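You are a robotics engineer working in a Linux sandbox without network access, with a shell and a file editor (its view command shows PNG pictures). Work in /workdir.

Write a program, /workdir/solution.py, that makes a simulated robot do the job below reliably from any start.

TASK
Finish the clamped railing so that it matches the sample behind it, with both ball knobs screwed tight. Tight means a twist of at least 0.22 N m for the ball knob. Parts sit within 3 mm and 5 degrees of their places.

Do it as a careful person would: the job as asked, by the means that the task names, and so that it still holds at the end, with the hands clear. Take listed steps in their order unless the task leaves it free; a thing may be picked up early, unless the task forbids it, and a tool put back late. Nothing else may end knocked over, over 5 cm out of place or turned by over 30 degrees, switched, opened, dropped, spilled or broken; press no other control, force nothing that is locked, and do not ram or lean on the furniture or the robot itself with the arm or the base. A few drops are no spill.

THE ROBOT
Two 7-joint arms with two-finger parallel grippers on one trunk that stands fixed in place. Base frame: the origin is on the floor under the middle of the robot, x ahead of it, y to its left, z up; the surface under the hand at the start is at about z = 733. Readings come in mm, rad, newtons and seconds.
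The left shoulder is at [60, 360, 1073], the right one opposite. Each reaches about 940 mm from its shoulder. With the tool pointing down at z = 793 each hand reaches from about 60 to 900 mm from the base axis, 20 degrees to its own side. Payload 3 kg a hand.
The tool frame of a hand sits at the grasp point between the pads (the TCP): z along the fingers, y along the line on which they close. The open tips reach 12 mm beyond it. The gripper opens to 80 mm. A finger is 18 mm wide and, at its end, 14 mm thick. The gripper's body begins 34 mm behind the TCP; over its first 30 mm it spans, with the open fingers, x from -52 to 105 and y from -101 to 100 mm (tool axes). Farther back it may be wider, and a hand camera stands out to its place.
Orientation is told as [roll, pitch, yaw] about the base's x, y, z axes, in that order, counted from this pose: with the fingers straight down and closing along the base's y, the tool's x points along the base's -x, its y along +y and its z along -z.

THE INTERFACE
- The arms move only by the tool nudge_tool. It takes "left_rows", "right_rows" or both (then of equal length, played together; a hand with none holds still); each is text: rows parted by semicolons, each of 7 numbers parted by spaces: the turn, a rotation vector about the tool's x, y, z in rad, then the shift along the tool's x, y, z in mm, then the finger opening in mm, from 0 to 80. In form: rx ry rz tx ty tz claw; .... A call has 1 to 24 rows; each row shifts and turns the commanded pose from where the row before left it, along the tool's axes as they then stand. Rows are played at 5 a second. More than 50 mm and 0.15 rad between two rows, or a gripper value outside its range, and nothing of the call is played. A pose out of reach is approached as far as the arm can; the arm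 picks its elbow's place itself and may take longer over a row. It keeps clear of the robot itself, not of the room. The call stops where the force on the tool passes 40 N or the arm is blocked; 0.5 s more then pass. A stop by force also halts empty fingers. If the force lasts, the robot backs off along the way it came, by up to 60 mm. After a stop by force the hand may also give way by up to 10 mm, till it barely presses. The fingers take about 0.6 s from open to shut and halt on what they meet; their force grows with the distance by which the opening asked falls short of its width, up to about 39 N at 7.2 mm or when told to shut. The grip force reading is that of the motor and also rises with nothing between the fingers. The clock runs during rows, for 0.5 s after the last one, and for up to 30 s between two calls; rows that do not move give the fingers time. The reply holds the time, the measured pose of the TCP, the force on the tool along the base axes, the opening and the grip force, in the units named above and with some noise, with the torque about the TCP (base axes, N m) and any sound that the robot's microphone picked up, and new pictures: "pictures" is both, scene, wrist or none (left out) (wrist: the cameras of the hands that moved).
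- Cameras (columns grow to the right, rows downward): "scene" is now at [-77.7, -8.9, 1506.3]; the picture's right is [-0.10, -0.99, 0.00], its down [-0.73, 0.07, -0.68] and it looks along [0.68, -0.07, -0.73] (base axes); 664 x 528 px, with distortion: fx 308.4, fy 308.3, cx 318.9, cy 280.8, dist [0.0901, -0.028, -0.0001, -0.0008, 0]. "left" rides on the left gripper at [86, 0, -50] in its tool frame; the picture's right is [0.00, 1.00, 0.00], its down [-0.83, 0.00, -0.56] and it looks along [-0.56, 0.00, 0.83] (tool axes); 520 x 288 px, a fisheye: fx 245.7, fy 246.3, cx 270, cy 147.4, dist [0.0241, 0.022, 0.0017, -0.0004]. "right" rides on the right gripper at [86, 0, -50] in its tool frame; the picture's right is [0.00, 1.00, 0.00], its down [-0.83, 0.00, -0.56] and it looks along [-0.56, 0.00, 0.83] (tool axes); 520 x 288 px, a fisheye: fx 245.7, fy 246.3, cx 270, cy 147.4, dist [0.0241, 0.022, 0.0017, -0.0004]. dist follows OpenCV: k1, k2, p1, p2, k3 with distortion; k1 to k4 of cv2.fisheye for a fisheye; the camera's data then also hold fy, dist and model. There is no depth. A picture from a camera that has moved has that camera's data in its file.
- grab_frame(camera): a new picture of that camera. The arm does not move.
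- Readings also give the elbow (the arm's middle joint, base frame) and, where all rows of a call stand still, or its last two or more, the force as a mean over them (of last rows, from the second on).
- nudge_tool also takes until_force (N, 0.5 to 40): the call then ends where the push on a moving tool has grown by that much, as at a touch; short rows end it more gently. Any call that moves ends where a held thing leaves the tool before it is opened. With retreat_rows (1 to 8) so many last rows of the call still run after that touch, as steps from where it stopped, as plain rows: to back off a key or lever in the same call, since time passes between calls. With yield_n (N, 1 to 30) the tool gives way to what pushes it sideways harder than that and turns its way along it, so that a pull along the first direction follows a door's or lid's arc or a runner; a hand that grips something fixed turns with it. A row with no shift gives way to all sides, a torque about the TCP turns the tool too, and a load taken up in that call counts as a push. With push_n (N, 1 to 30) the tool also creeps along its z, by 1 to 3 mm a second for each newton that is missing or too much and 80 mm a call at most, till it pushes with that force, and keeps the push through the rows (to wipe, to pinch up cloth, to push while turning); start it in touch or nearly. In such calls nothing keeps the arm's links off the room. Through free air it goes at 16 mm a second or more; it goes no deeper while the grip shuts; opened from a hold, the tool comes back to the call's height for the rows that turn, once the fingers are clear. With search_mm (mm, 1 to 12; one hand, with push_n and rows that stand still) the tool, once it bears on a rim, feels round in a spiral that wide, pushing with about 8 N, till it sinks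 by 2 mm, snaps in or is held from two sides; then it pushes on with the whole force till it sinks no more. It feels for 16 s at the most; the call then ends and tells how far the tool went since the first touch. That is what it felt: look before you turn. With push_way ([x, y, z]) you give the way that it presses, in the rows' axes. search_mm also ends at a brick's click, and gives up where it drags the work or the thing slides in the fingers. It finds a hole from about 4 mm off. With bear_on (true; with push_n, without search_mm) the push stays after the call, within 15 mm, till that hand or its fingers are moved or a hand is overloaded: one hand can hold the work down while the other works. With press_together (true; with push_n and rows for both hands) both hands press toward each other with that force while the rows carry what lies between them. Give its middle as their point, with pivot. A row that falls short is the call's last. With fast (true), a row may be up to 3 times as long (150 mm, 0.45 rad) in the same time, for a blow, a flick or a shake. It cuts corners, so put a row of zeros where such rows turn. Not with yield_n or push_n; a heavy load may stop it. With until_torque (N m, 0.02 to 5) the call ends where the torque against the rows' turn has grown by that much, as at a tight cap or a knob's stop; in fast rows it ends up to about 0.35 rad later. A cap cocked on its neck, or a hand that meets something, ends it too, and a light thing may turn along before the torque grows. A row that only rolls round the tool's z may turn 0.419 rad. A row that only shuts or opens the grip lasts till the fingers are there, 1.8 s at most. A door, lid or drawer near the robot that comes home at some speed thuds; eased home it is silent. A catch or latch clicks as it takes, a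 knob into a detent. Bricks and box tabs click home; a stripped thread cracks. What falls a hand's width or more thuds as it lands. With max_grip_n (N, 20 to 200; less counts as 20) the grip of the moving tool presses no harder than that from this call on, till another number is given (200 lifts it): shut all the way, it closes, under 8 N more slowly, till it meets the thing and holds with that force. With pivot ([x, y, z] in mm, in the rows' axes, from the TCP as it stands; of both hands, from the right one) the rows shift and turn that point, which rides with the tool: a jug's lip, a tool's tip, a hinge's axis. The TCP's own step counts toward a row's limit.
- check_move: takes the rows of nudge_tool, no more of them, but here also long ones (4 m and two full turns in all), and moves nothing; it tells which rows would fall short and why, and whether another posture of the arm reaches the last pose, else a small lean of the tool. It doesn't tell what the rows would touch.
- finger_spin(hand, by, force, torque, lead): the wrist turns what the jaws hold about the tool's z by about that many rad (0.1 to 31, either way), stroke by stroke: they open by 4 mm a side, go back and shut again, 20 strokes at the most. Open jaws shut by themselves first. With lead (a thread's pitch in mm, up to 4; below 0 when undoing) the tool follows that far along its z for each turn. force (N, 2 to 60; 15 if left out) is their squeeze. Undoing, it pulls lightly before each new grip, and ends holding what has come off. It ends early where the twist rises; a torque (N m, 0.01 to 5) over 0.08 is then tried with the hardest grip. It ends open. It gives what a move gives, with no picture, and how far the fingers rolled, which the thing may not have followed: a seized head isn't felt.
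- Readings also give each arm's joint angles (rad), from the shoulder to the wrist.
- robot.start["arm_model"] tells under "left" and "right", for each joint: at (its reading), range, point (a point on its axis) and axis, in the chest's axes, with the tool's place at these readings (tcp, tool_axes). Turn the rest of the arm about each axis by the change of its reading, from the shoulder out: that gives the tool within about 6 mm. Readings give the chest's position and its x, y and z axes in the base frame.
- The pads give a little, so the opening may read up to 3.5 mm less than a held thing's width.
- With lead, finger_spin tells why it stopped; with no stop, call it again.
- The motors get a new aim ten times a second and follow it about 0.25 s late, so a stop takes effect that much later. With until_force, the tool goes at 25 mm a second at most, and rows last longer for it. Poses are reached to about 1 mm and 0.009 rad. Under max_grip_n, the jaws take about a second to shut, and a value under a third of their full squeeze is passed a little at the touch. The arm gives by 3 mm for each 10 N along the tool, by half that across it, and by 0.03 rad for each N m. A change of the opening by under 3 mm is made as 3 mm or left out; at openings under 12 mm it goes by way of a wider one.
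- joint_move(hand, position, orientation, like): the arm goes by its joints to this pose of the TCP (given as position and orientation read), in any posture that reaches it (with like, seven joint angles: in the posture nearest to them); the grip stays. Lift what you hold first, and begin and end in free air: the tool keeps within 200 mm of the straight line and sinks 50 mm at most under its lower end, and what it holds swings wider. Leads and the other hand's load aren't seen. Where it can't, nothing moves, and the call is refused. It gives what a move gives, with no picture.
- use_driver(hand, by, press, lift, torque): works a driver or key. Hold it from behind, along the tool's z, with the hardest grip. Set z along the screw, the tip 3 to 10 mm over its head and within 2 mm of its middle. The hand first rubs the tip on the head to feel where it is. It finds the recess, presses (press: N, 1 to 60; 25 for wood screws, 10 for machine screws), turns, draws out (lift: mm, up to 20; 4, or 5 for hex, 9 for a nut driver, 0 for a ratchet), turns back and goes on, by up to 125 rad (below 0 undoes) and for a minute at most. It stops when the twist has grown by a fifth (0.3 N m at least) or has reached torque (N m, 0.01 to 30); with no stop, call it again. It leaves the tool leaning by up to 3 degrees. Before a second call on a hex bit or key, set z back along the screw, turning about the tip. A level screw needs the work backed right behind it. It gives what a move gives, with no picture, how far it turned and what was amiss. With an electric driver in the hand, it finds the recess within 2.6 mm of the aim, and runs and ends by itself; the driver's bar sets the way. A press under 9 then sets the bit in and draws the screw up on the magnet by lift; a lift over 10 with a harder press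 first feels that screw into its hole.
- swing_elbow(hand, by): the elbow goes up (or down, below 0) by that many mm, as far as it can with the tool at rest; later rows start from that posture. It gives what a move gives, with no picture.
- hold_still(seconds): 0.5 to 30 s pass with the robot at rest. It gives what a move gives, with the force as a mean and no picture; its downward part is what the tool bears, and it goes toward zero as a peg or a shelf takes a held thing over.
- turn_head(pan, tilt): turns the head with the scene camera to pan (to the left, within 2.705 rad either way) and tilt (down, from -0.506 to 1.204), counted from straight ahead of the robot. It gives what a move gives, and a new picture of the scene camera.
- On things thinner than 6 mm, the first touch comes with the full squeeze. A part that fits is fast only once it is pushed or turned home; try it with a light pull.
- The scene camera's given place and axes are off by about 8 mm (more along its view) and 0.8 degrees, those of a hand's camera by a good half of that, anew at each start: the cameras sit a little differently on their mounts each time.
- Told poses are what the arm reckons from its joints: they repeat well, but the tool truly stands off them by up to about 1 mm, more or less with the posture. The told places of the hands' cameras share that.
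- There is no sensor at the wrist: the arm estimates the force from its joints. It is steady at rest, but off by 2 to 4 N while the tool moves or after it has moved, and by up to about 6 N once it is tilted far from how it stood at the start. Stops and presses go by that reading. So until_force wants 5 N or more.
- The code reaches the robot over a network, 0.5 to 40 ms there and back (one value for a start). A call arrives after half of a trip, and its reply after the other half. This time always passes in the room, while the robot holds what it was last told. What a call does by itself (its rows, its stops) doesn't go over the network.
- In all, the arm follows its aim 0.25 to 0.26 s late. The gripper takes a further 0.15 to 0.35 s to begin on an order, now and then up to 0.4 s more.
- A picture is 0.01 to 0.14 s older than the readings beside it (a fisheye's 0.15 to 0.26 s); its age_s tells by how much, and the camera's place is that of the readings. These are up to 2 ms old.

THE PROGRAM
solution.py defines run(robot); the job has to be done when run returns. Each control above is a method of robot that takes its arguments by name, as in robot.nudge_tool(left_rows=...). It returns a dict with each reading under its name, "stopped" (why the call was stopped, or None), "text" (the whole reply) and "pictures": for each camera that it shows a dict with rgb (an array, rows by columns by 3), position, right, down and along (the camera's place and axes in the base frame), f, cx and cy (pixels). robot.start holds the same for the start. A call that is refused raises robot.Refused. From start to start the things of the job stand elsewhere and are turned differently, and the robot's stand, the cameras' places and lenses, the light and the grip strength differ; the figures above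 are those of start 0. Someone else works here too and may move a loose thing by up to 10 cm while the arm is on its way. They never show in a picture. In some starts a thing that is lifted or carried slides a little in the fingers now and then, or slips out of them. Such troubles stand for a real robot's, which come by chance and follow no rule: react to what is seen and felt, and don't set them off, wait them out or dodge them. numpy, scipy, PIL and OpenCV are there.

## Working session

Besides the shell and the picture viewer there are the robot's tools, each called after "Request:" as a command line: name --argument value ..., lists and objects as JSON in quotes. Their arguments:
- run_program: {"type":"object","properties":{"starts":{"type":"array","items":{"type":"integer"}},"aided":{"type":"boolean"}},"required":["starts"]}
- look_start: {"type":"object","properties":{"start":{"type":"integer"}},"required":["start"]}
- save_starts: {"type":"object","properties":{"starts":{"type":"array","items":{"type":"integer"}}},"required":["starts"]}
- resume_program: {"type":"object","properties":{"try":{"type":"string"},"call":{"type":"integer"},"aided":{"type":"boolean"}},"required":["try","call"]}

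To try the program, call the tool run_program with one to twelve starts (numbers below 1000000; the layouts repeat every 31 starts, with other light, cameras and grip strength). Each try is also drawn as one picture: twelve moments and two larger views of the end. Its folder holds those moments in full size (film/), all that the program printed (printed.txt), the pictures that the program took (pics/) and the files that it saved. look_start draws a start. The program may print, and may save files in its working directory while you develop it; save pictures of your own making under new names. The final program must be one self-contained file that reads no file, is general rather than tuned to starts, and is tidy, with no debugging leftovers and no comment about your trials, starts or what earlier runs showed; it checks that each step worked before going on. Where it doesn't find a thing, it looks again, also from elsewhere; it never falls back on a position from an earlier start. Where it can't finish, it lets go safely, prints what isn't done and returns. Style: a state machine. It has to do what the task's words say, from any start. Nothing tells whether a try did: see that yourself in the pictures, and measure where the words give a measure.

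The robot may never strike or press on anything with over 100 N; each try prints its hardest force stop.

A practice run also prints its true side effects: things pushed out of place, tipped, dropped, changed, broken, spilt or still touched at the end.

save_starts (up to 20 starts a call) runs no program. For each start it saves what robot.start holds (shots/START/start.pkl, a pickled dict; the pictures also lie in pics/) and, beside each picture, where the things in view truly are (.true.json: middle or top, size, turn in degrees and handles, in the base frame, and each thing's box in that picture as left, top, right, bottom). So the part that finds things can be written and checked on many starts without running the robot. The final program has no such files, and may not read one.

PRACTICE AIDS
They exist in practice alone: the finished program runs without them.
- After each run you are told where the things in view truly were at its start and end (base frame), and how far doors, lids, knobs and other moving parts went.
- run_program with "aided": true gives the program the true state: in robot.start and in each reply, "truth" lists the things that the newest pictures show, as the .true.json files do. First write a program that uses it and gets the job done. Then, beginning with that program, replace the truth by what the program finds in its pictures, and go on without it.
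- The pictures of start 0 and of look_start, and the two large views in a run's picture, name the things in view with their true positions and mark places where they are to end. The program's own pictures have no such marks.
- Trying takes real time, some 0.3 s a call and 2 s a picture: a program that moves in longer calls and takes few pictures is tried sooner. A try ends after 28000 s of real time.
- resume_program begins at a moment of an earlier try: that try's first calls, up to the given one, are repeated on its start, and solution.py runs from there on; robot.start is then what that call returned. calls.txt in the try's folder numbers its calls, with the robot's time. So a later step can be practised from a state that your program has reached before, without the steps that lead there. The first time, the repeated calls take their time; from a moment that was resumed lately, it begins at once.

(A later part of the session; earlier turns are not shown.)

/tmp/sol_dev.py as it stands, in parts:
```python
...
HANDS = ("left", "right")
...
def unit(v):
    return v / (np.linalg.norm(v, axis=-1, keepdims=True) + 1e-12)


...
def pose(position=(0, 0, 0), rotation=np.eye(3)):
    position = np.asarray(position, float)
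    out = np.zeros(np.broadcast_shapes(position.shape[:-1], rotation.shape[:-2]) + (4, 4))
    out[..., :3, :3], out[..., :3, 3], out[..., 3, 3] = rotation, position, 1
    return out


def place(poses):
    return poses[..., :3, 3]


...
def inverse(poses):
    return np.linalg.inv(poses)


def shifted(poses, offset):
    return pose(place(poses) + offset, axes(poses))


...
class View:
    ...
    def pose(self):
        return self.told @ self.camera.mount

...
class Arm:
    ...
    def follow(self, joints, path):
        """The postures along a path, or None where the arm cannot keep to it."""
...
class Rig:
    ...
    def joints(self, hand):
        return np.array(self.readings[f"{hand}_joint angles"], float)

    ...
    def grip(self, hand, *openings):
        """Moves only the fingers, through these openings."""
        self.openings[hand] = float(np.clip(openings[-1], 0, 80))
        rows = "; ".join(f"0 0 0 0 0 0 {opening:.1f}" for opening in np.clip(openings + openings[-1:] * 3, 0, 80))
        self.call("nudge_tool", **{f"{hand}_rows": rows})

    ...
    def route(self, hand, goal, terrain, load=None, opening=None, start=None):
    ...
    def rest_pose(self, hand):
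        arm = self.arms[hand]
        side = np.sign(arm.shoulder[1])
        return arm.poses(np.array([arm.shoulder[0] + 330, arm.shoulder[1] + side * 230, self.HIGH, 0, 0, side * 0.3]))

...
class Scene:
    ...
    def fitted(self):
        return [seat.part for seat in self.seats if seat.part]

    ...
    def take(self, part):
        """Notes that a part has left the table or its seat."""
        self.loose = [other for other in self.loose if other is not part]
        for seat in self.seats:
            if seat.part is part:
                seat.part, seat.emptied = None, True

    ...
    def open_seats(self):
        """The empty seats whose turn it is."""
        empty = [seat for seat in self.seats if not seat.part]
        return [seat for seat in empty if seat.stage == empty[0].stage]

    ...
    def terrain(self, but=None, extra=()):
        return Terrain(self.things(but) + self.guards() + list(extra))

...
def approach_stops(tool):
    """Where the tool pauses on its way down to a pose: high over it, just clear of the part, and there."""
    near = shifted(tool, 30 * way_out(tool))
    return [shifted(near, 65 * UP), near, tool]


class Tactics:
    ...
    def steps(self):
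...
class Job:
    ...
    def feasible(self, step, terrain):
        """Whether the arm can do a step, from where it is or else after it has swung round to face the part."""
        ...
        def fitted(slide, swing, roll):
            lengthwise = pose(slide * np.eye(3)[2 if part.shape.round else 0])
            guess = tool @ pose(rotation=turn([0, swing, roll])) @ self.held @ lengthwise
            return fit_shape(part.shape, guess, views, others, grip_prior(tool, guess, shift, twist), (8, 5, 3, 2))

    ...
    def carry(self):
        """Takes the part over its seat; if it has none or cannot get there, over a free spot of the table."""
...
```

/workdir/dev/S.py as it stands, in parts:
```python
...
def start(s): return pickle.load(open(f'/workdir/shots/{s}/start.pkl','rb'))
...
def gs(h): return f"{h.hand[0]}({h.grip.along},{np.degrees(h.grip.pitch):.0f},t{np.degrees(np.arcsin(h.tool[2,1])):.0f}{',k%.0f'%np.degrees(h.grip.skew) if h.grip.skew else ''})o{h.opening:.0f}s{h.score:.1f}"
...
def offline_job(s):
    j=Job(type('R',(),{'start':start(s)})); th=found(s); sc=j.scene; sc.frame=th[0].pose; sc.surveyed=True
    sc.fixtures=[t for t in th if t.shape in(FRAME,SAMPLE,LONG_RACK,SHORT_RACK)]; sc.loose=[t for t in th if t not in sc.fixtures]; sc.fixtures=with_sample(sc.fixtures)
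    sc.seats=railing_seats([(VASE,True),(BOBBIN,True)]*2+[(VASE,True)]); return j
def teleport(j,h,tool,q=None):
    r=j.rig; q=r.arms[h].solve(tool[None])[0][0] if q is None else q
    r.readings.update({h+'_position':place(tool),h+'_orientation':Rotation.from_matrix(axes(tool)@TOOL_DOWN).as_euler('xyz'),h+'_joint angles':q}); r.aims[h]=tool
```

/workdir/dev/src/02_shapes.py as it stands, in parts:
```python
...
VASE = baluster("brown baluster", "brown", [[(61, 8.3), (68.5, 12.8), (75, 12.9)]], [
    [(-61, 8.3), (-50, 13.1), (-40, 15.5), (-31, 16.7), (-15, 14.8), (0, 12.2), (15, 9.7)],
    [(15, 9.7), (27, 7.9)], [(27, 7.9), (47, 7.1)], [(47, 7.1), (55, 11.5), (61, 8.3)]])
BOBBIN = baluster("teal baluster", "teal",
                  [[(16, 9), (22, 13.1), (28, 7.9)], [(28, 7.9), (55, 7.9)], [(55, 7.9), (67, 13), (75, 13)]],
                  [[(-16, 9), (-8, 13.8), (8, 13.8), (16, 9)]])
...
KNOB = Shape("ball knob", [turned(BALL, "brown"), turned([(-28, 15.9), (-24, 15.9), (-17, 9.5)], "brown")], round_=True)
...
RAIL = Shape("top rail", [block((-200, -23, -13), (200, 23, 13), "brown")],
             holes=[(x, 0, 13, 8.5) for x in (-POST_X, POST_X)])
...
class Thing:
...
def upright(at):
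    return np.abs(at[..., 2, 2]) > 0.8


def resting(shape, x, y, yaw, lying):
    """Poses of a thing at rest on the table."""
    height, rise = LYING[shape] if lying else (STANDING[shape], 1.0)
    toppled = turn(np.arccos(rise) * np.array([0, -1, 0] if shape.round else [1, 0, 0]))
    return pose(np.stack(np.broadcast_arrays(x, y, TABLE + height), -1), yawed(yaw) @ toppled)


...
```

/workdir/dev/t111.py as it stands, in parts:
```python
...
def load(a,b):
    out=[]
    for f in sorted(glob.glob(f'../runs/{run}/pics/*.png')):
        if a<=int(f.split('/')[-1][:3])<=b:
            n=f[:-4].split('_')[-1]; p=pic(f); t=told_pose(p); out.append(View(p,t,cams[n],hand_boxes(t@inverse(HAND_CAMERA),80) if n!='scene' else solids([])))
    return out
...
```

```bash
cd /workdir/dev; cat S.py; echo ------; cat t18.py; echo ------; cat t110.py; echo -----; cat t111.py; echo -----; cat rs.py; echo ----; cat build.py; echo ----; cat tail_log.py
```

```text
import sys,pickle,json,time,glob; sys.path.insert(0,'/workdir/dev')
import build
import os
open(f'/tmp/sol_dev{os.getpid()}','w').write(build.source()); os.replace(f'/tmp/sol_dev{os.getpid()}','/tmp/sol_dev.py'); sys.dont_write_bytecode=True; sys.path.insert(0,'/tmp')
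from sol_dev import *
import sol_dev
np.set_printoptions(suppress=True,linewidth=200,precision=2)
NOBOX=solids([])
def overlay(view,items,boxes=(),sc=3,crop=None,reach=2.5):
    im=np.clip(view.rgb*150,0,255); im=(255*(im/255)**0.75).astype(np.uint8)[...,::-1]
    im=cv2.resize(im,None,fx=sc,fy=sc,interpolation=cv2.INTER_CUBIC); allp=[]
    for shape,at in items:
        e=find_edges(view,shape,at,boxes,reach)
        if not len(e.points): continue
        px=view.project(carried(at,e.points))[0]; allp.append(px)
        for p,t,w,d in zip(px,e.targets,e.weights,e.due):
            cv2.circle(im,tuple(((p+.5)*sc).astype(int)),1,(0,255,0) if w>.3 else (0,0,255) if d else (255,128,0),-1)
            if w>.3: cv2.line(im,tuple(((p+.5)*sc).astype(int)),tuple(((t+.5)*sc).astype(int)),(0,255,255),1)
    if crop is not None and allp:
        p=np.concatenate(allp); a=np.maximum(p.min(0)-crop,0)*sc; b=(p.max(0)+crop)*sc; im=im[int(a[1]):int(b[1]),int(a[0]):int(b[0])]
    return im[::-1,::-1].copy() if view.fisheye else im
def sheet(ims,path='/workdir/dev/a.png',W=1900):
    rows=[];cur=[];w=0
    for i in ims:
        if cur and w+i.shape[1]>W: rows.append(cur);cur=[];w=0
        cur.append(i); w+=i.shape[1]+4
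    rows.append(cur); out=[]
    for r in rows:
        H=max(i.shape[0] for i in r); x=np.hstack([cv2.copyMakeBorder(i,0,H-i.shape[0]+4,0,4,0) for i in r]); out.append(x)
    Wm=max(o.shape[1] for o in out); cv2.imwrite(path,np.vstack([cv2.copyMakeBorder(o,0,0,0,Wm-o.shape[1],0) for o in out]))
def true_thing(t):
    n=t['name']; c=np.array(t['centre'],float); yaw=np.radians(t['yaw']); tilt=np.radians(t['tilt'])
    if n=='top rail': return Thing(RAIL,pose(c,yawed(yaw)))
    R=yawed(yaw)@turn([tilt,0,0])
    if n.startswith('ball'): return Thing(KNOB,pose(c+4*R[:,2],R))
    return Thing(VASE if n.startswith('brown') else BOBBIN,pose(c,R))
def start(s): return pickle.load(open(f'/workdir/shots/{s}/start.pkl','rb'))
def arms_of(st):
    chest=pose(st['chest position'],np.array(st['chest axes']).T)
    return {h:Arm(st['arm_model'][h],chest) for h in HANDS}
def truth(s):
    d={}
    for c in('scene','left','right'):
        for t in json.load(open(f'/workdir/shots/{s}/pics/000_{c}.true.json'))['things']: d[tuple(t['centre'])]=t
    ts=list(d.values()); te=sorted([x['centre'] for x in ts if x['name'].startswith('teal')])
    x0,y0=te[0][0]+30,te[0][1]+310
    F=pose([x0,y0,769],yawed(np.pi/2))
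    parts=[true_thing(t) for t in ts if t['name'].split()[0] in('brown','teal','top','ball')]
    fixed=[Thing(FRAME,F),Thing(LONG_RACK,pose([x0,y0+310,743])),Thing(SHORT_RACK,pose([x0+5,y0-310,743])),Thing(SAMPLE,pose([x0+260,y0,827],yawed(np.pi/2)))]
    return F,parts,fixed
def load_views(s):
    f=sorted(glob.glob(f'/workdir/runs/*_start{s}/views.pkl'))[-1]; d=pickle.load(open(f,'rb'))
    class R: start=d['start']
    rig=Rig(R); out=[]
    for t,n,p,b,r in d['views']: rig.readings.update(r); out.append((t,n,rig.view(n,p),r))
    return rig,out
def found(s):
    return [Thing(getattr(sol_dev,n),p) for n,p in pickle.load(open(f'/tmp/found{s}.pkl','rb'))]
def gs(h): return f"{h.hand[0]}({h.grip.along},{np.degrees(h.grip.pitch):.0f},t{np.degrees(np.arcsin(h.tool[2,1])):.0f}{',k%.0f'%np.degrees(h.grip.skew) if h.grip.skew else ''})o{h.opening:.0f}s{h.score:.1f}"
def with_sample(th):
    sm=[t for t in th if t.shape is SAMPLE]
    if sm and not any(t.shape is VASE and np.linalg.norm(place(t.pose)-place(sm[0].pose))<200 and upright(t.pose) and t.pose[2,3]>880 for t in th):
        th=th+[Thing(sh,sm[0].pose@pose([x,0,75])) for x,sh in zip(SLOT_X,[VASE,BOBBIN,VASE,BOBBIN,VASE])]
    return th
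def things_of(b):
    if isinstance(b,list): return [Thing(getattr(sol_dev,n),p) for n,p in b]
    P,H=b; out=[]; i=0
    while i<len(H):
        if np.allclose(H[i],VASE.halves[0],atol=.3):
            sh=VASE if H[i+2,2]>25 else BOBBIN; n=8 if sh is VASE else 9
        else:
            sh=next(sh for sh in(FRAME,SAMPLE,KNOB,RAIL,LONG_RACK,SHORT_RACK) if len(H)-i>=len(sh.halves) and np.allclose(H[i:i+len(sh.halves)],sh.halves,atol=1)); n=len(sh.halves)
        out.append(Thing(sh,P[i]@inverse(sh.middles[0]))); i+=n
    return with_sample(out)
class Dump:
    def __init__(s,run):
        f=sorted(glob.glob(f'/workdir/runs/*{run}/dump.pkl'))[-1]; s.d=pickle.load(open(f,'rb')); s.cams={}
        for n,(w,o) in s.d['cams'].items(): c=s.cams[n]=Camera(np.ones(6),w); c.adjust(o)
    def view(s,k):
        n,p,png,told,b=s.d['views'][k]; return View(dict(p,rgb=cv2.imdecode(png,1)),told,s.cams[n],b)
    def fit(s,k):
        n,g,p,vs,b=s.d['fits'][k]; b=things_of(b); return getattr(sol_dev,n),g,p,[s.view(i) for i in vs],b
    def show(s,*ks,sc=1.8,crop=None,guess=False):
        ims=[]
        for k in ks:
            sh,g,p,vs,b=s.fit(k); ims+=[overlay(v,[(sh,g if guess else p)],b,sc=sc,crop=crop) for v in vs]
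        sheet(ims)
    def job(s,k):
        n,c,F,fx,lo,se,r=s.d['states'][k]; j=Job(type('R',(),{'start':s.d['start']})); j.rig.readings.update(r); j.rig.aims={h:j.rig.tool(h) for h in HANDS}
        sc=j.scene; sc.frame=F; sc.surveyed=True; sc.fixtures=with_sample([Thing(getattr(sol_dev,n),p) for n,p in fx]); sc.loose=[Thing(getattr(sol_dev,n),p,l) for n,p,l in lo]
        sc.seats=railing_seats([(VASE,True),(BOBBIN,True)]*2+[(VASE,True)])
        for seat,(f,t) in zip(sc.seats,se): seat.part=Thing(seat.shape,F@seat.local) if f else None; seat.tight=t
        return j
def offline_job(s):
    j=Job(type('R',(),{'start':start(s)})); th=found(s); sc=j.scene; sc.frame=th[0].pose; sc.surveyed=True
    sc.fixtures=[t for t in th if t.shape in(FRAME,SAMPLE,LONG_RACK,SHORT_RACK)]; sc.loose=[t for t in th if t not in sc.fixtures]; sc.fixtures=with_sample(sc.fixtures)
    sc.seats=railing_seats([(VASE,True),(BOBBIN,True)]*2+[(VASE,True)]); return j
def teleport(j,h,tool,q=None):
    r=j.rig; q=r.arms[h].solve(tool[None])[0][0] if q is None else q
    r.readings.update({h+'_position':place(tool),h+'_orientation':Rotation.from_matrix(axes(tool)@TOOL_DOWN).as_euler('xyz'),h+'_joint angles':q}); r.aims[h]=tool
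------
# offline dry run of the whole plan (no physics)
from S import *
def dry(s):
    j=offline_job(s); sc,rig=j.scene,j.rig; out=[]; hist=[]; nm={VASE:'VASE',BOBBIN:'BOBBIN',KNOB:'KNOB',RAIL:'RAIL'}; t0=time.time()
    def travel(hand,goal,terrain,load=None,opening=None):
        p=rig.route(hand,goal,terrain,load,opening)
        if p is None: return False
        teleport(j,hand,goal,rig.arms[hand].follow(rig.joints(hand),p)[-1]); return True
    rig.travel=travel
    for it in range(35):
        for h in HANDS: teleport(j,h,rig.rest_pose(h)); rig.readings[h+'_gripper_width']=80
        if not sc.open_seats(): out.append('DONE'); break
        hist.append([(nm[t.shape],t.pose,t.laid) for t in sc.loose]); pickle.dump(hist,open(f'/tmp/hist{s}.pkl','wb'))
        T=sc.terrain(); step=next((st for st in j.tactics.steps() if j.feasible(st,T)),None)
        if step is None: out.append('STUCK'); break
        if os.environ.get('V'): print('  ',out[-1:],f'{time.time()-t0:.0f}s',flush=True)
        j.step=step; h=step.hold; tag=step.part.shape.name[:2]+gs(h); out+=['^']*bool(step.start)
        if step.stroke is not None: step.part.pose=shifted(step.part.pose,step.shift); step.part.shoves+=1; out.append(f'SHOVE{step.shift[:2].round()}'+tag); continue
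        step.start and teleport(j,h.hand,*step.start); travel(h.hand,approach_stops(h.tool)[0],T); sc.loose.remove(step.part); j.held=inverse(h.tool)@h.part_pose; rig.readings[h.hand+'_gripper_width']=h.grip.width-1
        want=step.seat
        try: n=j.carry().__name__
        except Setback as e: out.append(tag+'!!'+str(e)); break
        if n=='fit': step.seat.part=step.part; step.part.pose=sc.frame@step.seat.local; out.append((tag if h.score<1 or step.hold.score<0.5 else tag[:3])+(f'>{step.hold.score:.1f}' if step.hold.score<0.5 else '>'))
        else: step.part.pose=step.hold.part_pose; step.part.laid=True; sc.loose.append(step.part); out.append((tag if h.score<1 else tag[:3])+('_NOSEAT' if want else '_'))
    print(s,' '.join(out),f'{time.time()-t0:.0f}s',flush=True)
for s in map(int,sys.argv[1:]): dry(s)
------
from S import *
from t83 import replay,pic
run='040_start1136'
print(RAIL_TOP[:3,:3],len(GRIPS[RAIL]),len(SPARE_GRIPS[RAIL]),SPARE_GRIPS[RAIL][0].width,SPARE_GRIPS[RAIL][0].tool)
views,F,s=replay(run,740,-150); balance(views,F)
fit=fit_shape(FRAME,F,views,[],level_prior(TABLE+FRAME_FOOT,give=0.5),(12,8,6,4,2.5,2),list({v.camera for v in views})); F=fit.pose
cams={v.name[4:-4].strip('_'):v.camera for v in views}; cams={k.split('_')[-1]:c for k,c in cams.items()}; print(cams.keys(),place(F),fit.support)
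known=[Thing(FRAME,F)]; Sm=find_sample(views,F); known=with_sample(known+[Thing(SAMPLE,Sm)])
th=find_parts(views,F,known,[VASE]*3+[BOBBIN]*2+[RAIL,KNOB,KNOB,LONG_RACK,SHORT_RACK]); known+=[t for t in th if t.shape in(LONG_RACK,SHORT_RACK)]
NM={FRAME:'FRAME',SAMPLE:'SAMPLE',VASE:'VASE',BOBBIN:'BOBBIN',KNOB:'KNOB',RAIL:'RAIL',LONG_RACK:'LONG_RACK',SHORT_RACK:'SHORT_RACK'}
pickle.dump((F,[(NM[t.shape],t.pose) for t in known],{n:(c.white,c.offset) for n,c in cams.items()},[(NM[t.shape],t.pose) for t in th]),open('/tmp/s1136.pkl','wb'))
-----
from S import *
from t83 import pic
run='040_start1136'; F,fx,cm,_=pickle.load(open('/tmp/s1136.pkl','rb')); cams={}
for n,(w,o) in cm.items(): c=cams[n]=Camera(np.ones(6),w); c.adjust(o)
def load(a,b):
    out=[]
    for f in sorted(glob.glob(f'../runs/{run}/pics/*.png')):
        if a<=int(f.split('/')[-1][:3])<=b:
            n=f[:-4].split('_')[-1]; p=pic(f); t=told_pose(p); out.append(View(p,t,cams[n],hand_boxes(t@inverse(HAND_CAMERA),80) if n!='scene' else solids([])))
    return out
known=[Thing(getattr(sol_dev,n),p) for n,p in fx]+[Thing(s.shape,F@s.local) for s in railing_seats([(VASE,True),(BOBBIN,True)]*2+[(VASE,True)])[:5]]
if __name__=='__main__':
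  for a,b in ((401,415),(418,432),(435,448)):
    views=load(a,b); table=TableMap(views,place(F),known)
    for g in guesses_for(RAIL,table,known):
        f=settle(RAIL,g,nearest_views(views,place(g)),known); print('  ',place(g),g[:3,2],'->',place(f.pose),f.pose[:3,2],round(f.support,2),f.count)
    th=find_parts(views,F,known,[RAIL,KNOB,KNOB])
    for t in th: print(t.shape.name,place(t.pose),t.pose[:3,0],t.pose[:3,2])
-----
# rs.py run call -> tail_state.py (state 'choose' at that call)
from S import *
import base64,zlib
D=Dump(sys.argv[1]); st=[s for s in D.d['states'] if s[1]==int(sys.argv[2])][-1]
s0=dict(D.d['start']); s0.pop('truth',None); s0['pictures']={n:dict(p,rgb=np.asarray(p['rgb'])*0+128) for n,p in s0['pictures'].items()}
blob=base64.b64encode(zlib.compress(pickle.dumps((s0,st,D.d['cams'])))).decode()
open('/workdir/dev/tail_state.py','w').write(f'''
def restore(robot):
    import pickle,zlib,base64
    s0,(n,c,F,fx,lo,se,r),cams=pickle.loads(zlib.decompress(base64.b64decode("{blob}")))
    j=Job(type('R',(),{{'start':s0}})); rig=j.rig; rig.robot=robot; rig.readings.update(r); rig.readings.update(robot.start); G=globals()
    rig.aims={{h:rig.tool(h) for h in HANDS}}; rig.openings={{h:min(rig.width(h),80) for h in HANDS}}
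    for k,(w,o) in cams.items(): rig.cameras[k].white=w; rig.cameras[k].adjust(o)
    sc=j.scene; sc.frame=F; sc.surveyed=True; sc.fixtures=[Thing(G[n],p) for n,p in fx]; sc.loose=[Thing(G[n],p,l) for n,p,l in lo]
    sc.seats=railing_seats([(VASE,True),(BOBBIN,True)]*2+[(VASE,True)])
    for seat,(f,t) in zip(sc.seats,se): seat.part=Thing(seat.shape,F@seat.local) if f else None; seat.tight=t
    return j,n
''')
print(st[0],st[1],len(blob))
----
import glob,sys
def source(dev=None):
    s='\n\n'.join(open(f).read().rstrip('\n')+'\n' for f in sorted(glob.glob('/workdir/dev/src/*.py')))
    for d in dev or []: s+='\n\n'+open(f'/workdir/dev/{d}.py').read()
    return s
if __name__=='__main__':
    s=source(sys.argv[1:]); compile(s,'solution.py','exec'); open('/workdir/solution.py','w').write(s); print(len(s.split('\n')),'lines')
----
import pickle as _pk, time as _tm
np.set_printoptions(suppress=True,linewidth=200,precision=1)
_LOG=[]; _V=[]; _J={}
_init=Rig.__init__
def _init2(self,robot): _J['start']=robot.start; _init(self,robot)
Rig.__init__=_init2
def _log(*a):
    t=_J['job'].rig.readings.get('time_s',0) if 'job' in _J else 0
    with open('log.txt','a') as f: f.write(f"[{t:.0f}s c{_J.get('calls',0)}] "+' '.join(str(x) for x in a)+'\n')
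def _gs(h): return f"{h.hand[0]}({h.grip.along},{np.degrees(h.grip.pitch):.0f},t{np.degrees(np.arcsin(h.tool[2,1])):.0f}{',k%.0f'%np.degrees(h.grip.skew) if h.grip.skew else ''})o{h.opening:.0f}s{h.score:.1f}"
_NAMES={FRAME:'FRAME',SAMPLE:'SAMPLE',VASE:'VASE',BOBBIN:'BOBBIN',KNOB:'KNOB',RAIL:'RAIL',LONG_RACK:'LONG_RACK',SHORT_RACK:'SHORT_RACK'}
_call=Rig.call
def _call2(self,control,**a):
    _J['calls']=_J.get('calls',0)+1
    r=_call(self,control,**a)
    if r.get('stopped') or control=='finger_spin' or r.get('sound') or r.get('sounds'):
        h=a.get('hand') or ('left' if 'left_rows' in a else 'right')
        _log('   ',control,h,{k:v for k,v in a.items() if 'rows' not in k and k!='hand'},'->',r.get('stopped'),np.array(r[h+'_position']),'F',np.array(r[h+'_contact_force']),'w',r[h+'_gripper_width'],r.get('fingers rolled',''),r.get('sound',''),r.get('sounds',''))
    return r
Rig.call=_call2
_view=Rig.view
def _view2(self,name,picture):
    v=_view(self,name,picture); v.index=len(_V)
    _V.append((name,{k:x for k,x in picture.items() if k!='rgb'},cv2.imencode('.png',np.asarray(picture['rgb']))[1],v.told,v.robot_boxes)); return v
Rig.view=_view2
_FITS=[]
_fit=fit_shape
def fit_shape(shape,guess,views,boxes,prior,*a,**k):
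    f=_fit(shape,guess,views,boxes,prior,*a,**k)
    import sys; who=sys._getframe(1).f_code.co_name
    if who in('refit','fitted','confirm','anchor','calibrate'):
        _FITS.append((_NAMES[shape],guess,f.pose,[v.index for v in views],[(_NAMES[t.shape],t.pose) for t in boxes]))
        _log(f'      fit#{len(_FITS)-1}',who,_NAMES[shape],[v.index for v in views],f'sup {f.support:.2f} n {f.count} err {f.error:.1f} moved',place(f.pose)-place(guess),f'{apart(shape,f.pose,guess):.1f}')
    return f
_gone=Scene.gone
def _gone2(self,thing,views):
    g=_gone(self,thing,views)
    if g: _FITS.append((_NAMES[thing.shape],thing.pose,thing.pose,[v.index for v in views],[(_NAMES[t.shape],t.pose) for t in self.things(thing)])); _log(f'      GONE fit#{len(_FITS)-1}',thing.shape.name,place(thing.pose),[v.index for v in views])
    return g
Scene.gone=_gone2
_glide=Rig.glide
def _glide2(self,hand,goal,*a,**k):
    import sys; r=_glide(self,hand,goal,*a,**k)
    if sys._getframe(1).f_code.co_name=='shove': _log('      glide',place(goal),'at',place(self.tool(hand)),'F',np.array(self.readings[f'{hand}_contact_force']))
    return r
Rig.glide=_glide2
_hi=Job.home_in
def _hi2(self):
    r=_hi(self); h=self.step.hold.hand; q=self.rig.joints(h); a=self.rig.arms[h]
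    if self.step.stroke is not None or self.step.start: _log('    q',np.round(q,2).tolist(),'solve',np.round(a.solve(self.rig.tool(h)[None])[0][0],2).tolist())
    return r
Job.home_in=_hi2
_lower=Job.lower
def _lower2(self,*a):
    r=_lower(self,*a); _log('    lower ->',round(r,1)); return r
Job.lower=_lower2
def run(robot):
    job,first=restore(robot) if 'restore' in globals() else (Job(robot),'study')
    _J['job']=job; state=getattr(job,first); states=[]
    try:
        while state:
            n=state.__name__; st=job.step; t0=_tm.process_time()
            _log(n.upper(),*((st.part.shape.name,place(st.part.pose),_gs(st.hold),'seat' if st.seat else '','SWING' if st.start else '',(st.stroke[-1],st.shift) if st.stroke is not None else '') if st and n in('pick','shove','fit','lay_down') else ()))
            sc=job.scene; states.append((n,_J.get('calls',0),sc.frame,[(_NAMES[t.shape],t.pose) for t in sc.fixtures],[(_NAMES[t.shape],t.pose,t.laid) for t in sc.loose],[(s.part is not None,s.tight) for s in sc.seats],{k:x for k,x in job.rig.readings.items() if k not in('pictures','text')}))
            try: state=state()
            except Setback as e: _log('SETBACK',e); state=job.recover(e)
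            if _tm.process_time()-t0>15: _log(f'    cpu {_tm.process_time()-t0:.0f}')
    finally:
        _pk.dump({'views':_V,'fits':_FITS,'states':states,'cams':{n:(c.white,c.offset) for n,c in job.rig.cameras.items()},'start':dict(job.rig.readings,**_J['start'])},open('dump.pkl','wb'))
```

```bash
cd /workdir/dev/src; cat 07_rig.py; sed -n 150,278p 04_find.py
```

```text
# ---------------------------------------------------------------- the robot

FREE_PACE, LOADED_PACE, SLOW_PACE = (40, 0.13), (28, 0.1), (10, 0.05)


class Rig:
    """Keeps the readings and the commanded poses, and turns paths into rows."""
    HIGH = 1140.0

    def __init__(self, robot):
        self.robot, self.readings, self.bad_viewpoints = robot, dict(robot.start), []
        chest = pose(self.readings["chest position"], np.array(self.readings["chest axes"]).T)
        self.arms = {hand: Arm(self.readings["arm_model"][hand], chest) for hand in HANDS}
        self.cameras = {name: Camera(np.repeat([5, 0.009] if name in HANDS else [10, 0.015], 3))
                        for name in HANDS + ("scene",)}
        self.aims = {hand: self.tool(hand) for hand in HANDS}
        self.openings = {hand: min(self.width(hand), 80) for hand in HANDS}
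        pictures = self.readings["pictures"]
        self.mounts = {hand: inverse(self.tool(hand)) @ told_pose(pictures[hand]) for hand in HANDS}
        balance([self.view(name, picture) for name, picture in pictures.items()])

    def call(self, control, **arguments):
        try:
            reply = getattr(self.robot, control)(**arguments)
        except self.robot.Refused as refusal:
            raise Setback(f"{control} was refused: {refusal}") from None
        self.readings.update(reply)
        return reply

    def tool(self, hand):
        rotation = Rotation.from_euler("xyz", self.readings[f"{hand}_orientation"]).as_matrix()
        return pose(self.readings[f"{hand}_position"], rotation @ TOOL_DOWN)

    def joints(self, hand):
        return np.array(self.readings[f"{hand}_joint angles"], float)

    def width(self, hand):
        return self.readings[f"{hand}_gripper_width"]

    def other_arm(self, hand):
        """Points along the arm and across the hand that is not this one."""
        other = other_hand(hand)
        across = carried(self.tool(other), np.array([[0, -60, -60], [0, 60, -60], [60, 0, -40]]))
        return np.concatenate([self.arms[other].links(self.joints(other)[None])[0], across])

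    def view(self, name, picture):
        boxes = [hand_boxes(self.tool(hand), self.width(hand)) for hand in HANDS]
        for hand in set(HANDS) - {name}:
            arm = self.arms[hand]
            links = arm.links(self.joints(hand)[None])[0]
            links = np.concatenate([links, np.linspace(arm.shoulder, links[0], 4)[:-1]])
            boxes += [(pose(links), np.full((len(links), 3), 65.0)),
                      (self.tool(hand)[None] @ pose([70, 0, -60]), np.array([[40.0, 18, 28]]))]
        told = self.tool(name) @ self.mounts[name] if name in HANDS else told_pose(picture)
        return View(picture, told, self.cameras[name], joined(*boxes))

    def look(self, name):
        return self.view(name, self.call("grab_frame", camera=name)["pictures"][name])

    def settle_aim(self, hand, aim):
        """The commanded pose cannot be far from the measured one; after a stop it is not known otherwise."""
        tool = self.tool(hand)
        gap = inverse(tool) @ aim
        shift, spin = place(gap), turn_vector(axes(gap))
        believed = np.linalg.norm(shift) < 2.5 and np.linalg.norm(spin) < 0.02
        lag = pose(np.clip(shift, -0.8, 0.8), turn(np.clip(spin, -0.005, 0.005)))
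        self.aims[hand] = tool @ lag if believed else tool

    def play(self, hand, path, opening=None, **options):
        """Leads the tool through some poses and lets it come to rest; gives why it stopped, if it did."""
        if opening is not None:
            self.openings[hand] = float(np.clip(opening, 0, 80))
        path = list(path)
        path += [path[-1] if path else self.aims[hand]] * 2
        while path:
            part, path = path[:24], path[24:]
            steps = inverse(np.array([self.aims[hand]] + part[:-1])) @ np.array(part)
            rows = "; ".join(" ".join(f"{x:.5f}" for x in (*spin, *shift, self.openings[hand]))
                             for spin, shift in zip(turn_vector(axes(steps)), place(steps)))
            stopped = self.call("nudge_tool", **{f"{hand}_rows": rows}, **options)["stopped"]
            self.settle_aim(hand, self.tool(hand) if stopped else part[-1])
            if stopped:
                return stopped
        return None

    def glide(self, hand, goal, pace=SLOW_PACE, **options):
        """A straight move; gives why it stopped, if it did."""
        start = self.aims[hand]
        shift, spin = place(goal) - place(start), turn_vector(axes(goal) @ axes(start).T)
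        count = int(np.ceil(max(np.linalg.norm(shift) / pace[0], np.linalg.norm(spin) / pace[1], 1)))
        shares = np.arange(1, count + 1)[:, None] / count
        return self.play(hand, pose(place(start) + shares * shift, turn(shares * spin) @ axes(start)), **options)

    def grip(self, hand, *openings):
        """Moves only the fingers, through these openings."""
        self.openings[hand] = float(np.clip(openings[-1], 0, 80))
        rows = "; ".join(f"0 0 0 0 0 0 {opening:.1f}" for opening in np.clip(openings + openings[-1:] * 3, 0, 80))
        self.call("nudge_tool", **{f"{hand}_rows": rows})

    def holding(self, hand):
        return self.openings[hand] == 0 and self.width(hand) > 7

    def miss(self, hand, goal):
        """How far the tool is from a pose, with 0.01 rad counted as 1 mm."""
        gap = inverse(goal) @ self.tool(hand)
        return max(np.linalg.norm(place(gap)), 100 * np.linalg.norm(turn_vector(axes(gap))))

    def facing(self, hand, goal):
        """A pose high over the table, and the easy posture for it in which the whole arm faces a goal."""
        arm = self.arms[hand]
        high = arm.poses(arm.drawn_in(arm.course(goal), self.HIGH))
        return high, arm.solve(high[None])[0][0]

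    def swing(self, hand, goal, joints):
        """Goes by the joints to a pose high over the table."""
        angles = Rotation.from_matrix(axes(goal) @ TOOL_DOWN).as_euler("xyz")
        self.call("joint_move", hand=hand, position=place(goal).tolist(), orientation=angles.tolist(),
                  like=joints.tolist())
        self.settle_aim(hand, goal)

    def route(self, hand, goal, terrain, load=None, opening=None, start=None):
        cloud = hand_cloud(hand, self.width(hand))
        if opening is not None:
            cloud = np.concatenate([cloud, finger_cloud(opening)])
        if load is not None:
            cloud = np.concatenate([cloud, load])
        tool, joints = start or (self.aims[hand], self.joints(hand))
        return find_route(self.arms[hand], joints, tool, goal, cloud, terrain,
                          self.other_arm(hand), FREE_PACE if load is None else LOADED_PACE)

    def reaches(self, hand, stops, terrain, load=None, opening=None, start=None):
        """Whether there is a route to the first of some poses, and the arm can go straight on through the others."""
        arm = self.arms[hand]
        last_stretch = arm.poses(steps_along(arm.course(np.array(stops)), *SLOW_PACE))
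        if not terrain.room(carried(last_stretch, body_cloud(hand))).all():
            return False
        path = self.route(hand, stops[0], terrain, load, opening, start)
        if path is None:
            return False
        postures = arm.follow(start[1] if start else self.joints(hand), np.concatenate([path, last_stretch]))
        return postures is not None and (terrain.link_room(arm.links(postures)) > LINK_GAP).all()

    def travel(self, hand, goal, terrain, load=None, opening=None):
        """Takes the hand, and the points of its load, to a pose through free air; False if there is no way."""
        path = self.route(hand, goal, terrain, load, opening)
        if path is None:
            return False
        stopped = self.play(hand, path, opening)
        if not stopped and 2 < self.miss(hand, goal) < 40:
            stopped = self.glide(hand, goal)
        if stopped or self.miss(hand, goal) > 4:
            raise Setback(f"the {hand} hand did not get there: {stopped or 'it fell short'}")
        return True

    def rest_pose(self, hand):
        arm = self.arms[hand]
        side = np.sign(arm.shoulder[1])
        return arm.poses(np.array([arm.shoulder[0] + 330, arm.shoulder[1] + side * 230, self.HIGH, 0, 0, side * 0.3]))

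    def park(self, hand, terrain):
        """Takes a hand to its side of the table, with the fingers as they are, and the arm to an easy posture."""
        rest, arm = self.rest_pose(hand), self.arms[hand]
        easy = arm.solve(rest[None])[0][0]
        if self.miss(hand, rest) > 5 and not self.travel(hand, rest, terrain):
            self.glide(hand, shifted(self.aims[hand], 60 * UP), until_force=15)
            high = arm.course(self.aims[hand])
            high[:3] = arm.drawn_in(high, max(high[2], 1180))[:3]
            self.glide(hand, arm.poses(high), until_force=20)
        if np.abs(self.joints(hand) - easy).max() > 0.25 and place(self.tool(hand))[2] > self.HIGH - 40:
            with suppress(Setback):
                self.swing(hand, rest, easy)
        if self.miss(hand, rest) > 30:
            raise Setback(f"the {hand} hand did not get back to its side")

    def viewpoints(self, hand, points, distance, terrain, boxes, merit):
        """Tool poses from which a hand's camera sees some points, best first; merit(cameras) adds to their scores."""
        arm, target = self.arms[hand], points.mean(0)
        leans = [(0, 0)] + [size * yawed(a)[:2, 0] for size in (0.3, 0.6) for a in np.arange(6) * np.pi / 3]
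        course = np.array([[0, 0, 0, *lean, yaw] for lean in leans for yaw in np.arange(12) * np.pi / 6])
        rotations = axes(arm.poses(course))
        sight = rotations @ unit(np.array([-0.46, 0, 0.89]))
        ranges = distance * np.array([1, 1.25, 1.55, 1.9])[:, None, None]
        tools = pose(target - ranges * sight - rotations @ place(HAND_CAMERA), rotations).reshape(-1, 4, 4)
        tools = tools[(place(tools)[:, 0] > 300) & (terrain.room(carried(tools, hand_cloud(hand, 80)[::2])) >= 20)
                      & (place(tools)[:, 2] > TABLE + 90)]
        if len(tools):
            joints, slack = arm.solve(tools)
            links, other = arm.links(joints), self.other_arm(hand)
            rising = np.concatenate([other, other + 70 * UP])
            clear = (terrain.link_room(links) > 25) & (arm_gaps(links, tools, rising) > ARM_GAP)
            tools = tools[(slack > 0.15) & clear]
        if not len(tools):
            return tools
        cameras = tools @ HAND_CAMERA
        x, y, z = np.moveaxis(carried(inverse(cameras), points), -1, 0)
        seen = (np.abs(np.arctan2(x, np.hypot(y, z))) < 0.85) & (np.abs(np.arctan2(y, z) + 0.08) < 0.43)
        seen &= ~hidden(place(cameras)[:, None], points, boxes)
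        score = 4 * seen.mean(1) - 1.5 * np.log(np.linalg.norm(place(cameras) - target, axis=1) / distance)
        score -= 0.5 * angle_between(tools[:, :3, 2], -UP)
        detour = (arm.course(tools) - arm.course(self.aims[hand])) * [1, 1, 1, 200, 200, 150]
        score -= np.linalg.norm(detour, axis=1) / 900
        return tools[np.argsort(-score - merit(cameras))]

    def look_at(self, hand, points, distance, terrain, boxes, merit):
        """A picture of some points by a hand's camera, or None if the hand finds no place for it."""
        tools = self.viewpoints(hand, points, distance, terrain, boxes, merit)
        for bad in self.bad_viewpoints:
            tools = tools[np.linalg.norm(place(tools) - bad, axis=1) > 10]
        for tool in tools[:6]:
            try:
                if self.travel(hand, tool, terrain, opening=80):
                    return self.look(hand)
            except Setback:
                self.bad_viewpoints.append(place(tool))
                raise
        return None
        evidence, best, best_yaw = self.evidence(colour), np.full(self.size, -np.inf), np.zeros(self.size)
        radius = int(np.abs(shape.skin).max() / self.CELL) + 6
        yaws = [0] if shape is KNOB else np.radians(np.arange(0, 360, 6) if shape is VASE else np.arange(0, 180, 4))
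        for yaw in yaws:
            body, at = np.zeros((2 * radius + 1,) * 2, np.float32), resting(shape, 0, 0, yaw, lying)
            for piece in shape.pieces:
                if piece.colour == colour:
                    cells = carried(at, piece.corners)[:, 1::-1] / self.CELL + radius
                    cv2.fillConvexPoly(body, cv2.convexHull(np.round(cells).astype(np.int32)), 1)
            ring = cv2.dilate(body, np.ones((9, 9))) - cv2.dilate(body, np.ones((3, 3)))
            kernel = body / body.sum() - 0.5 * ring / ring.sum()
            score = cv2.filter2D(evidence, -1, kernel, borderType=cv2.BORDER_CONSTANT)
            best_yaw[score > best], best = yaw, np.maximum(best, score)
        near = np.flatnonzero(best > 0.15)
        if not len(near):
            return []
        x, y, _ = self.points.reshape(-1, 3)[near].T
        return distinct_best(resting(shape, x, y, best_yaw.ravel()[near], lying), best.ravel()[near], count, 30)

    def standing_guesses(self, colour, height, count, known):
        """Places where a baluster of this colour may stand with its middle at a height."""
        feet = self.points[::2, ::2] * [1, 1, 0] + height * UP
        shown, seen = tint_at(self.views, feet[:, :, None] + grid([0], [0], [-55, -22, 0, 22, 65]), colour)
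        score = ((shown * seen).sum(0) / (seen.sum(0) + 0.5)).mean(-1)
        score -= 1.5 * cv2.GaussianBlur(score, (0, 0), 6)
        taken = Terrain(known).room(feet.reshape(-1, 1, 3)) < 12
        return distinct_best(pose(feet.reshape(-1, 3)), np.where(taken, -1, score.ravel()), count, 30)


def unexplained(view, colour, known):
    """An image that is 1 where a colour shows that no known thing has, 0 on the known things, and -1 elsewhere."""
    shown = view.tinted(colour)
    votes, alike = 2 * shown - 1, np.zeros_like(shown)
    covered = alike.copy()
    for thing, piece in ((thing, piece) for thing in known for piece in thing.shape.pieces):
        pixels, seen = view.project(carried(thing.pose, piece.edges[:, 0]))
        if seen.any():
            hull = cv2.convexHull(pixels[seen].astype(np.int32))
            cv2.fillConvexPoly(alike if piece.colour in (colour, "other") else covered, hull, 1)
    return np.maximum(votes, covered - 1) * (1 - cv2.dilate(alike, np.ones((5, 5))))


def leaning_guesses(views, shape, centre, known):
    """Poses of a baluster that leans on something: along lines of points that the views agree to show in its colour."""
    cell, size, corner = 6, (100, 160, 18), np.array([centre[0] - 330, centre[1] - 480, TABLE + 10])
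    points = corner + cell * grid(*map(np.arange, size))
    total, weight = np.zeros((2, len(points)))
    for view in views:
        pixels, seen = view.project(points)
        votes = seen * view.sample(pixels, unexplained(view, shape.colours[-1], known))
        total, weight = total + votes, weight + np.abs(votes)
    evidence = total / (weight + 1)
    yaw, rise = np.radians(grid(np.arange(0, 360, 8), (0, 8, 16, 24, 34, 46, 60))).T
    ways = yawed(yaw) @ turn(np.outer(np.pi / 2 - rise, [0, 1, 0]))
    poses = pose(points[np.argsort(-evidence)[:300], None], ways).reshape(-1, 4, 4)
    cells = np.round((carried(poses, grid([0], [0], [-88, 88, *range(-70, 71, 14)])) - corner) / cell).astype(int)
    along = evidence[np.ravel_multi_index(np.moveaxis(cells, -1, 0), size, mode="clip")]
    best = distinct_best(poses, along[:, 2:].mean(1) - 0.15 * along[:, :2].sum(1), 3, 12)
    return best + [guess @ pose(rotation=turn([np.pi, 0, 0])) for guess in best if shape is VASE]


def overlaps(shape, at, things):
    """Whether the core of a part at this pose would lie inside other things."""
    boxes, halves = solids(things)
    inner = carried(inverse(boxes), carried(at, place(shape.middles)))
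    return (np.abs(inner) < halves[:, None] - 3).all(-1).any(0).mean() > 0.2


def trusted(fit):
    return fit.support > 0.55 and fit.count >= 25


def guesses_for(shape, table, known):
    """Poses at which to try a shape, in each way in which it can rest."""
    colour = shape.colours[-1]
    if shape is BOBBIN:
        yield from table.standing_guesses(colour, TABLE + STANDING[BOBBIN], 3, known)
    guesses = table.guesses(shape, colour, shape in BALUSTERS, 3)
    yield from guesses
    if shape is VASE:
        yield from (pose(place(g), yawed(np.pi) @ axes(g)) for g in guesses)
    if shape is KNOB:
        yield from (resting(KNOB, *place(g)[:2], yaw, True) for g in guesses[:2] for yaw in np.arange(6) * np.pi / 3)
    if shape is RAIL:
        yield from table.guesses(RAIL, colour, True, 2)
    if shape in BALUSTERS:
        yield from leaning_guesses(table.views, shape, table.centre, known)


def underside_found(at, views, boxes):
    """The pose of a rail on its edge, or that turned over: whichever has the balusters' holes on its underside."""
    def holes_shown(rail):
        spots, dips = carried(rail, grid(SLOT_X, [0], [-13])[:, None] + grid((0, -28, 28), [0], [0])), []
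        for view in views:
            pixels, seen = view.project(spots)
            seen &= unit(spots - view.eye) @ rail[:3, 2] > 0.3
            seen &= ~hidden(view.eye, spots, joined(boxes, view.robot_boxes))
            light = view.sample(pixels).sum(-1)[seen.all(1)]
            dips += list(1 - light[:, 0] / (light[:, 1:].mean(1) + 0.01))
        return (sum(dips) + 0.15) / (len(dips) + 1)

    return max((at, at @ pose(rotation=turn([np.pi, 0, 0]))), key=holes_shown)


def nearest_views(views, position, count=7):
    return sorted(views, key=lambda view: (not view.project(position)[1], np.linalg.norm(view.eye - position)))[:count]


def find_parts(views, frame, known, wanted):
    """Finds things of the wanted shapes, the plainest first; the short rack's shape would also fit the long one."""
    table, found, wanted = TableMap(views, place(frame), known), [], list(wanted)
    for least, shape in itertools.product((0.75, 0.55, 0.55), (BOBBIN, LONG_RACK, SHORT_RACK, RAIL, KNOB, VASE)):
        while shape in wanted and not (shape is SHORT_RACK and LONG_RACK in wanted):
            fits = []
            for guess in guesses_for(shape, table, known + found):
                fit = settle(shape, guess, nearest_views(views, place(guess)), known + found)
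                if trusted(fit) and fit.support > least and not overlaps(shape, fit.pose, known + found):
                    fits.append(fit)
                    if shape not in (VASE, KNOB, RAIL) or fit.support > 0.85:
                        break
            if not fits:
                break
            at = max(fits, key=lambda fit: fit.support).pose
            if shape is RAIL and not upright(at):
                at = underside_found(at, views, solids(known + found))
            found.append(Thing(shape, at))
            table.explain(found[-1])
            wanted.remove(shape)
    return found
```

```bash
cd /workdir/dev; cat > dryrun.py <<'EOF'
from S import *
nm={VASE:'VASE',BOBBIN:'BOBBIN',KNOB:'KNOB',RAIL:'RAIL'}
def dry(j,label,most=35):
    sc,rig=j.scene,j.rig; out=[]; t0=time.time()
    def travel(hand,goal,terrain,load=None,opening=None):
        p=rig.route(hand,goal,terrain,load,opening)
        if p is None: return False
        teleport(j,hand,goal,rig.arms[hand].follow(rig.joints(hand),p)[-1]); return True
    rig.travel=travel
    for it in range(most):
        for h in HANDS: teleport(j,h,rig.rest_pose(h)); rig.readings[h+'_gripper_width']=80
        if not sc.open_seats(): out.append('DONE'); break
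        T=sc.terrain(); step=next((st for st in j.tactics.steps() if j.feasible(st,T)),None)
        if step is None: out.append('STUCK'); break
        if os.environ.get('V'): print('  ',out[-1:],f'{time.time()-t0:.0f}s',flush=True)
        j.step=step; h=step.hold; tag=step.part.shape.name[:2]+gs(h); out+=['^']*bool(step.start)
        if step.stroke is not None: step.part.pose=shifted(step.part.pose,step.shift); step.part.shoves+=1; out.append(f'SHOVE{step.shift[:2].round()}'+tag); continue
        step.start and teleport(j,h.hand,*step.start); travel(h.hand,approach_stops(h.tool)[0],T); out+=['UN']*(step.part in sc.fitted()); sc.take(step.part); j.held=inverse(h.tool)@h.part_pose; rig.readings[h.hand+'_gripper_width']=h.grip.width-1
        want=step.seat
        try: n=j.carry().__name__
        except Setback as e: out.append(tag+'!!'+str(e)); break
        if n=='fit': step.seat.part=step.part; step.part.pose=sc.frame@step.seat.local; out.append((tag if h.score<1 or step.hold.score<0.5 else tag[:3])+(f'>{step.hold.score:.1f}' if step.hold.score<0.5 else '>'))
        else:
            p=step.part; p.pose=step.hold.part_pose; p.laid=True; sc.loose.append(p); out.append((tag if h.score<1 or p.shape is RAIL else tag[:3])+('_NOSEAT' if want else '_')+(str(place(p.pose)[:2].round()) if p.shape is RAIL else ''))
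            if p.shape is RAIL and not upright(p.pose): p.pose=resting(RAIL,*place(p.pose)[:2],np.arctan2(p.pose[1,0],p.pose[0,0]),False); out.append('TIP')
    print(label,' '.join(out),f'{time.time()-t0:.0f}s',flush=True)
def rail_case(L,at,fixed=None,F=None,knobs=None):
    j=offline_job(L); sc=j.scene
    if F is not None: sc.frame=F; sc.fixtures=fixed
    for seat in sc.seats[:5]: seat.part=Thing(seat.shape,sc.frame@seat.local)
    sc.loose=([t for t in sc.loose if t.shape is KNOB] if knobs is None else knobs)+[Thing(RAIL,at(sc.frame) if callable(at) else at)]
    return j
EOF
cat > t112.py <<'EOF'
from dryrun import *
F,fx,cm,th=pickle.load(open('/tmp/s1136.pkl','rb'))
fixed=[Thing(getattr(sol_dev,n),p) for n,p in fx]
knobs=[Thing(KNOB,p) for n,p in th if n=='KNOB']
print(place(F),[place(k.pose) for k in knobs])
z=unit(np.array([1,-0.09,0])); x=np.array([-z[1],z[0],0]); 
at=pose([648.8,-171.5,756],np.array([x,np.cross(z,x),z]).T); print(at)
dry(rail_case(20,at,fixed,F,knobs),'1136')
EOF
export OMP_NUM_THREADS=1 OPENBLAS_NUM_THREADS=1; V=1 timeout 500 python3 t112.py
```

```text
[ 740.54 -150.64  769.18] [array([ 583.39, -428.25,  760.91]), array([ 504.77, -327.52,  761.06])]
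[[   0.09   -0.      1.    648.8 ]
 [   1.      0.     -0.09 -171.5 ]
 [   0.      1.      0.    756.  ]
 [   0.      0.      0.      1.  ]]
   [] 2s
   ['brl_'] 4s
   ['TIP'] 5s
   ['brl>'] 5s
   ['tor>'] 6s
   ['bar>'] 6s
1136 UN brl_ ^ tor(40,-10,t0)o40s-0.6_[541.  50.] TIP brl> tor> bar> bar> DONE 6s
```

Request:
save_starts --starts '[1136]'

```text
shots/1136: start.pkl, pics/000_scene.true.json, pics/000_right.true.json, pics/000_left.true.json
```

```bash
cd /workdir; sed -n 350,366p runs/040_start1136/calls.txt | cut -c1-220; cat runs/040_start1136/printed.txt
```

```text
350 780.2 s grab_frame
351 781.4 s nudge_tool
352 783.5 s nudge_tool
353 785.9 s nudge_tool
354 788.0 s nudge_tool
355 790.4 s nudge_tool
356 790.4 s grab_frame
357 793.0 s nudge_tool
358 794.4 s nudge_tool
359 796.5 s nudge_tool
360 800.1 s nudge_tool
361 804.1 s nudge_tool
362 804.1 s grab_frame
363 808.6 s nudge_tool
364 808.7 s grab_frame
365 811.2 s nudge_tool
366 811.2 s grab_frame
Setback: the brown baluster did not come up: stopped in row 3 (right hand): the held thing left the tool; the commanded pose is now the measured one.
Setback: the brown baluster did not come up: stopped in row 7 (right hand): the held thing left the tool; the commanded pose is now the measured one.
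Setback: the brown baluster did not come up: stopped in row 6 (left hand): the held thing left the tool; the commanded pose is now the measured one.
Setback: the right hand did not get there: stopped in row 10 (right hand): the held thing left the tool; the commanded pose is now the measured one.
Not done: a top rail is not in its place; a ball knob is not in its place; a ball knob is not in its place.
```

```bash
cd /workdir/dev; cat > t113.py <<'EOF'
from S import *
import base64,zlib
F,fx,cm,th=pickle.load(open('/tmp/s1136.pkl','rb'))
s0=dict(start(1136)); s0.pop('truth',None); s0['pictures']={n:dict(p,rgb=np.asarray(p['rgb'])*0+128) for n,p in s0['pictures'].items()}
lo=[(n,p,False) for n,p in th if n=='KNOB']
st=('survey',361,F,fx,lo,[(k<5,False) for k in range(8)],{})
blob=base64.b64encode(zlib.compress(pickle.dumps((s0,st,cm)))).decode()
src=open('rs.py').read(); a=src.index("open('/workdir/dev/tail_state.py'"); b=src.index("print(st[0]")
exec(src[a:b]); print([n for n,p in fx])
EOF
python3 t113.py; cd ..; python3 dev/build.py tail_log tail_state
```

```text
['FRAME', 'SAMPLE', 'VASE', 'BOBBIN', 'VASE', 'BOBBIN', 'VASE', 'LONG_RACK', 'SHORT_RACK']
2615 lines
```

Request:
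resume_program --try "040_start1136" --call 361

```text
start 1136: the program ran to its end; ended at 1109 s after 154 calls; force stops 2, the hardest at 140 N; side effects: none; picture: runs/042_start1136/film.png
truly, at the start (base frame, mm): brown vase baluster middle [811.0, -13.0, 749.0], turned -168.0 degrees; teal bobbin baluster middle [710.0, -460.0, 828.0], turned -90.0 degrees; brown vase baluster middle [727.0, 108.0, 749.0], turned 95.0 degrees; teal bobbin baluster middle [780.0, -460.0, 828.0], turned -90.0 degrees; brown vase baluster middle [734.0, 255.0, 749.0], turned -78.0 degrees; top rail middle [613.0, -137.0, 746.0], turned -101.0 degrees; ball knob middle [505.0, -327.0, 757.0], turned -77.0 degrees; ball knob middle [583.0, -428.0, 757.0], turned -71.0 degrees
truly, at the end (base frame, mm): brown vase baluster middle [740.0, -151.0, 844.0], turned 152.0 degrees; teal bobbin baluster middle [740.0, -95.0, 844.0], turned -39.0 degrees; brown vase baluster middle [739.0, -262.0, 844.0], turned 41.0 degrees; teal bobbin baluster middle [740.0, -207.0, 844.0], turned -48.0 degrees; brown vase baluster middle [740.0, -38.0, 844.0], turned 139.0 degrees; top rail middle [675.0, -169.0, 746.0], turned -92.0 degrees; ball knob middle [505.0, -327.0, 757.0], turned -77.0 degrees; ball knob middle [583.0, -428.0, 757.0], turned -71.0 degrees
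Setback: the brown baluster did not come up: stopped in row 5 (left hand): the held thing left the tool; the commanded pose is now the measured one.
Not done: a top rail is not in its place; a ball knob is not in its place; a ball knob is not in its place.
```

```bash
cd /workdir; grep -v "fit#" runs/042_start1136/log.txt | cut -c1-330
```

```text
[799s c0] SURVEY
[837s c21] CHOOSE
[837s c22] PICK brown baluster [554.1  88.6 748.8] l(-31,0,t-0)o57s2.6   
[858s c30]     nudge_tool left {'until_force': 20} -> stopped in row 5 (left hand): the held thing left the tool; the commanded pose is now the measured one [522.5  98.8 781.4] F [ 1.2 -0.7 -0.9] w 0.0   
[858s c30] SETBACK the brown baluster did not come up: stopped in row 5 (left hand): the held thing left the tool; the commanded pose is now the measured one
[858s c30] BACK_OFF
[865s c33] SURVEY
[903s c52] CHOOSE
[903s c53] PICK brown baluster [554.8  88.3 748.8] r(-31,0,t-0)o57s2.5   
[927s c63] CARRY
[932s c64] LAY_DOWN brown baluster [554.8  86.3 843.6] r(-31,0,t0)o57s2.5   
[935s c67]     nudge_tool right {'until_force': 8} -> stopped in row 8 (right hand): the force on the tool changed by as much as was asked; the commanded pose now lies on the row's line, as far along as the tool got [524.3 144.2 751.5] F [-1.6 -1.1  0.9] w 32.3   
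[935s c67]     lower -> 0.5
[942s c71] CHOOSE
[948s c74] PICK brown baluster [540.9 169.4 748.4] l(71,45,t0)o50s2.2 seat  
[967s c84] CARRY
[974s c86] FIT brown baluster [536.7 168.9 840.9] l(71,45,t1)o40s1.7 seat  
[982s c91]     lower -> -1.2
[982s c91] RELEASE
[988s c96] CHOOSE
[1000s c100] SURVEY
[1033s c117] CHOOSE
[1033s c118] SURVEY
[1069s c135] CHOOSE
[1069s c136] SURVEY
[1106s c153] CHOOSE
[1106s c154] GIVE_UP
```

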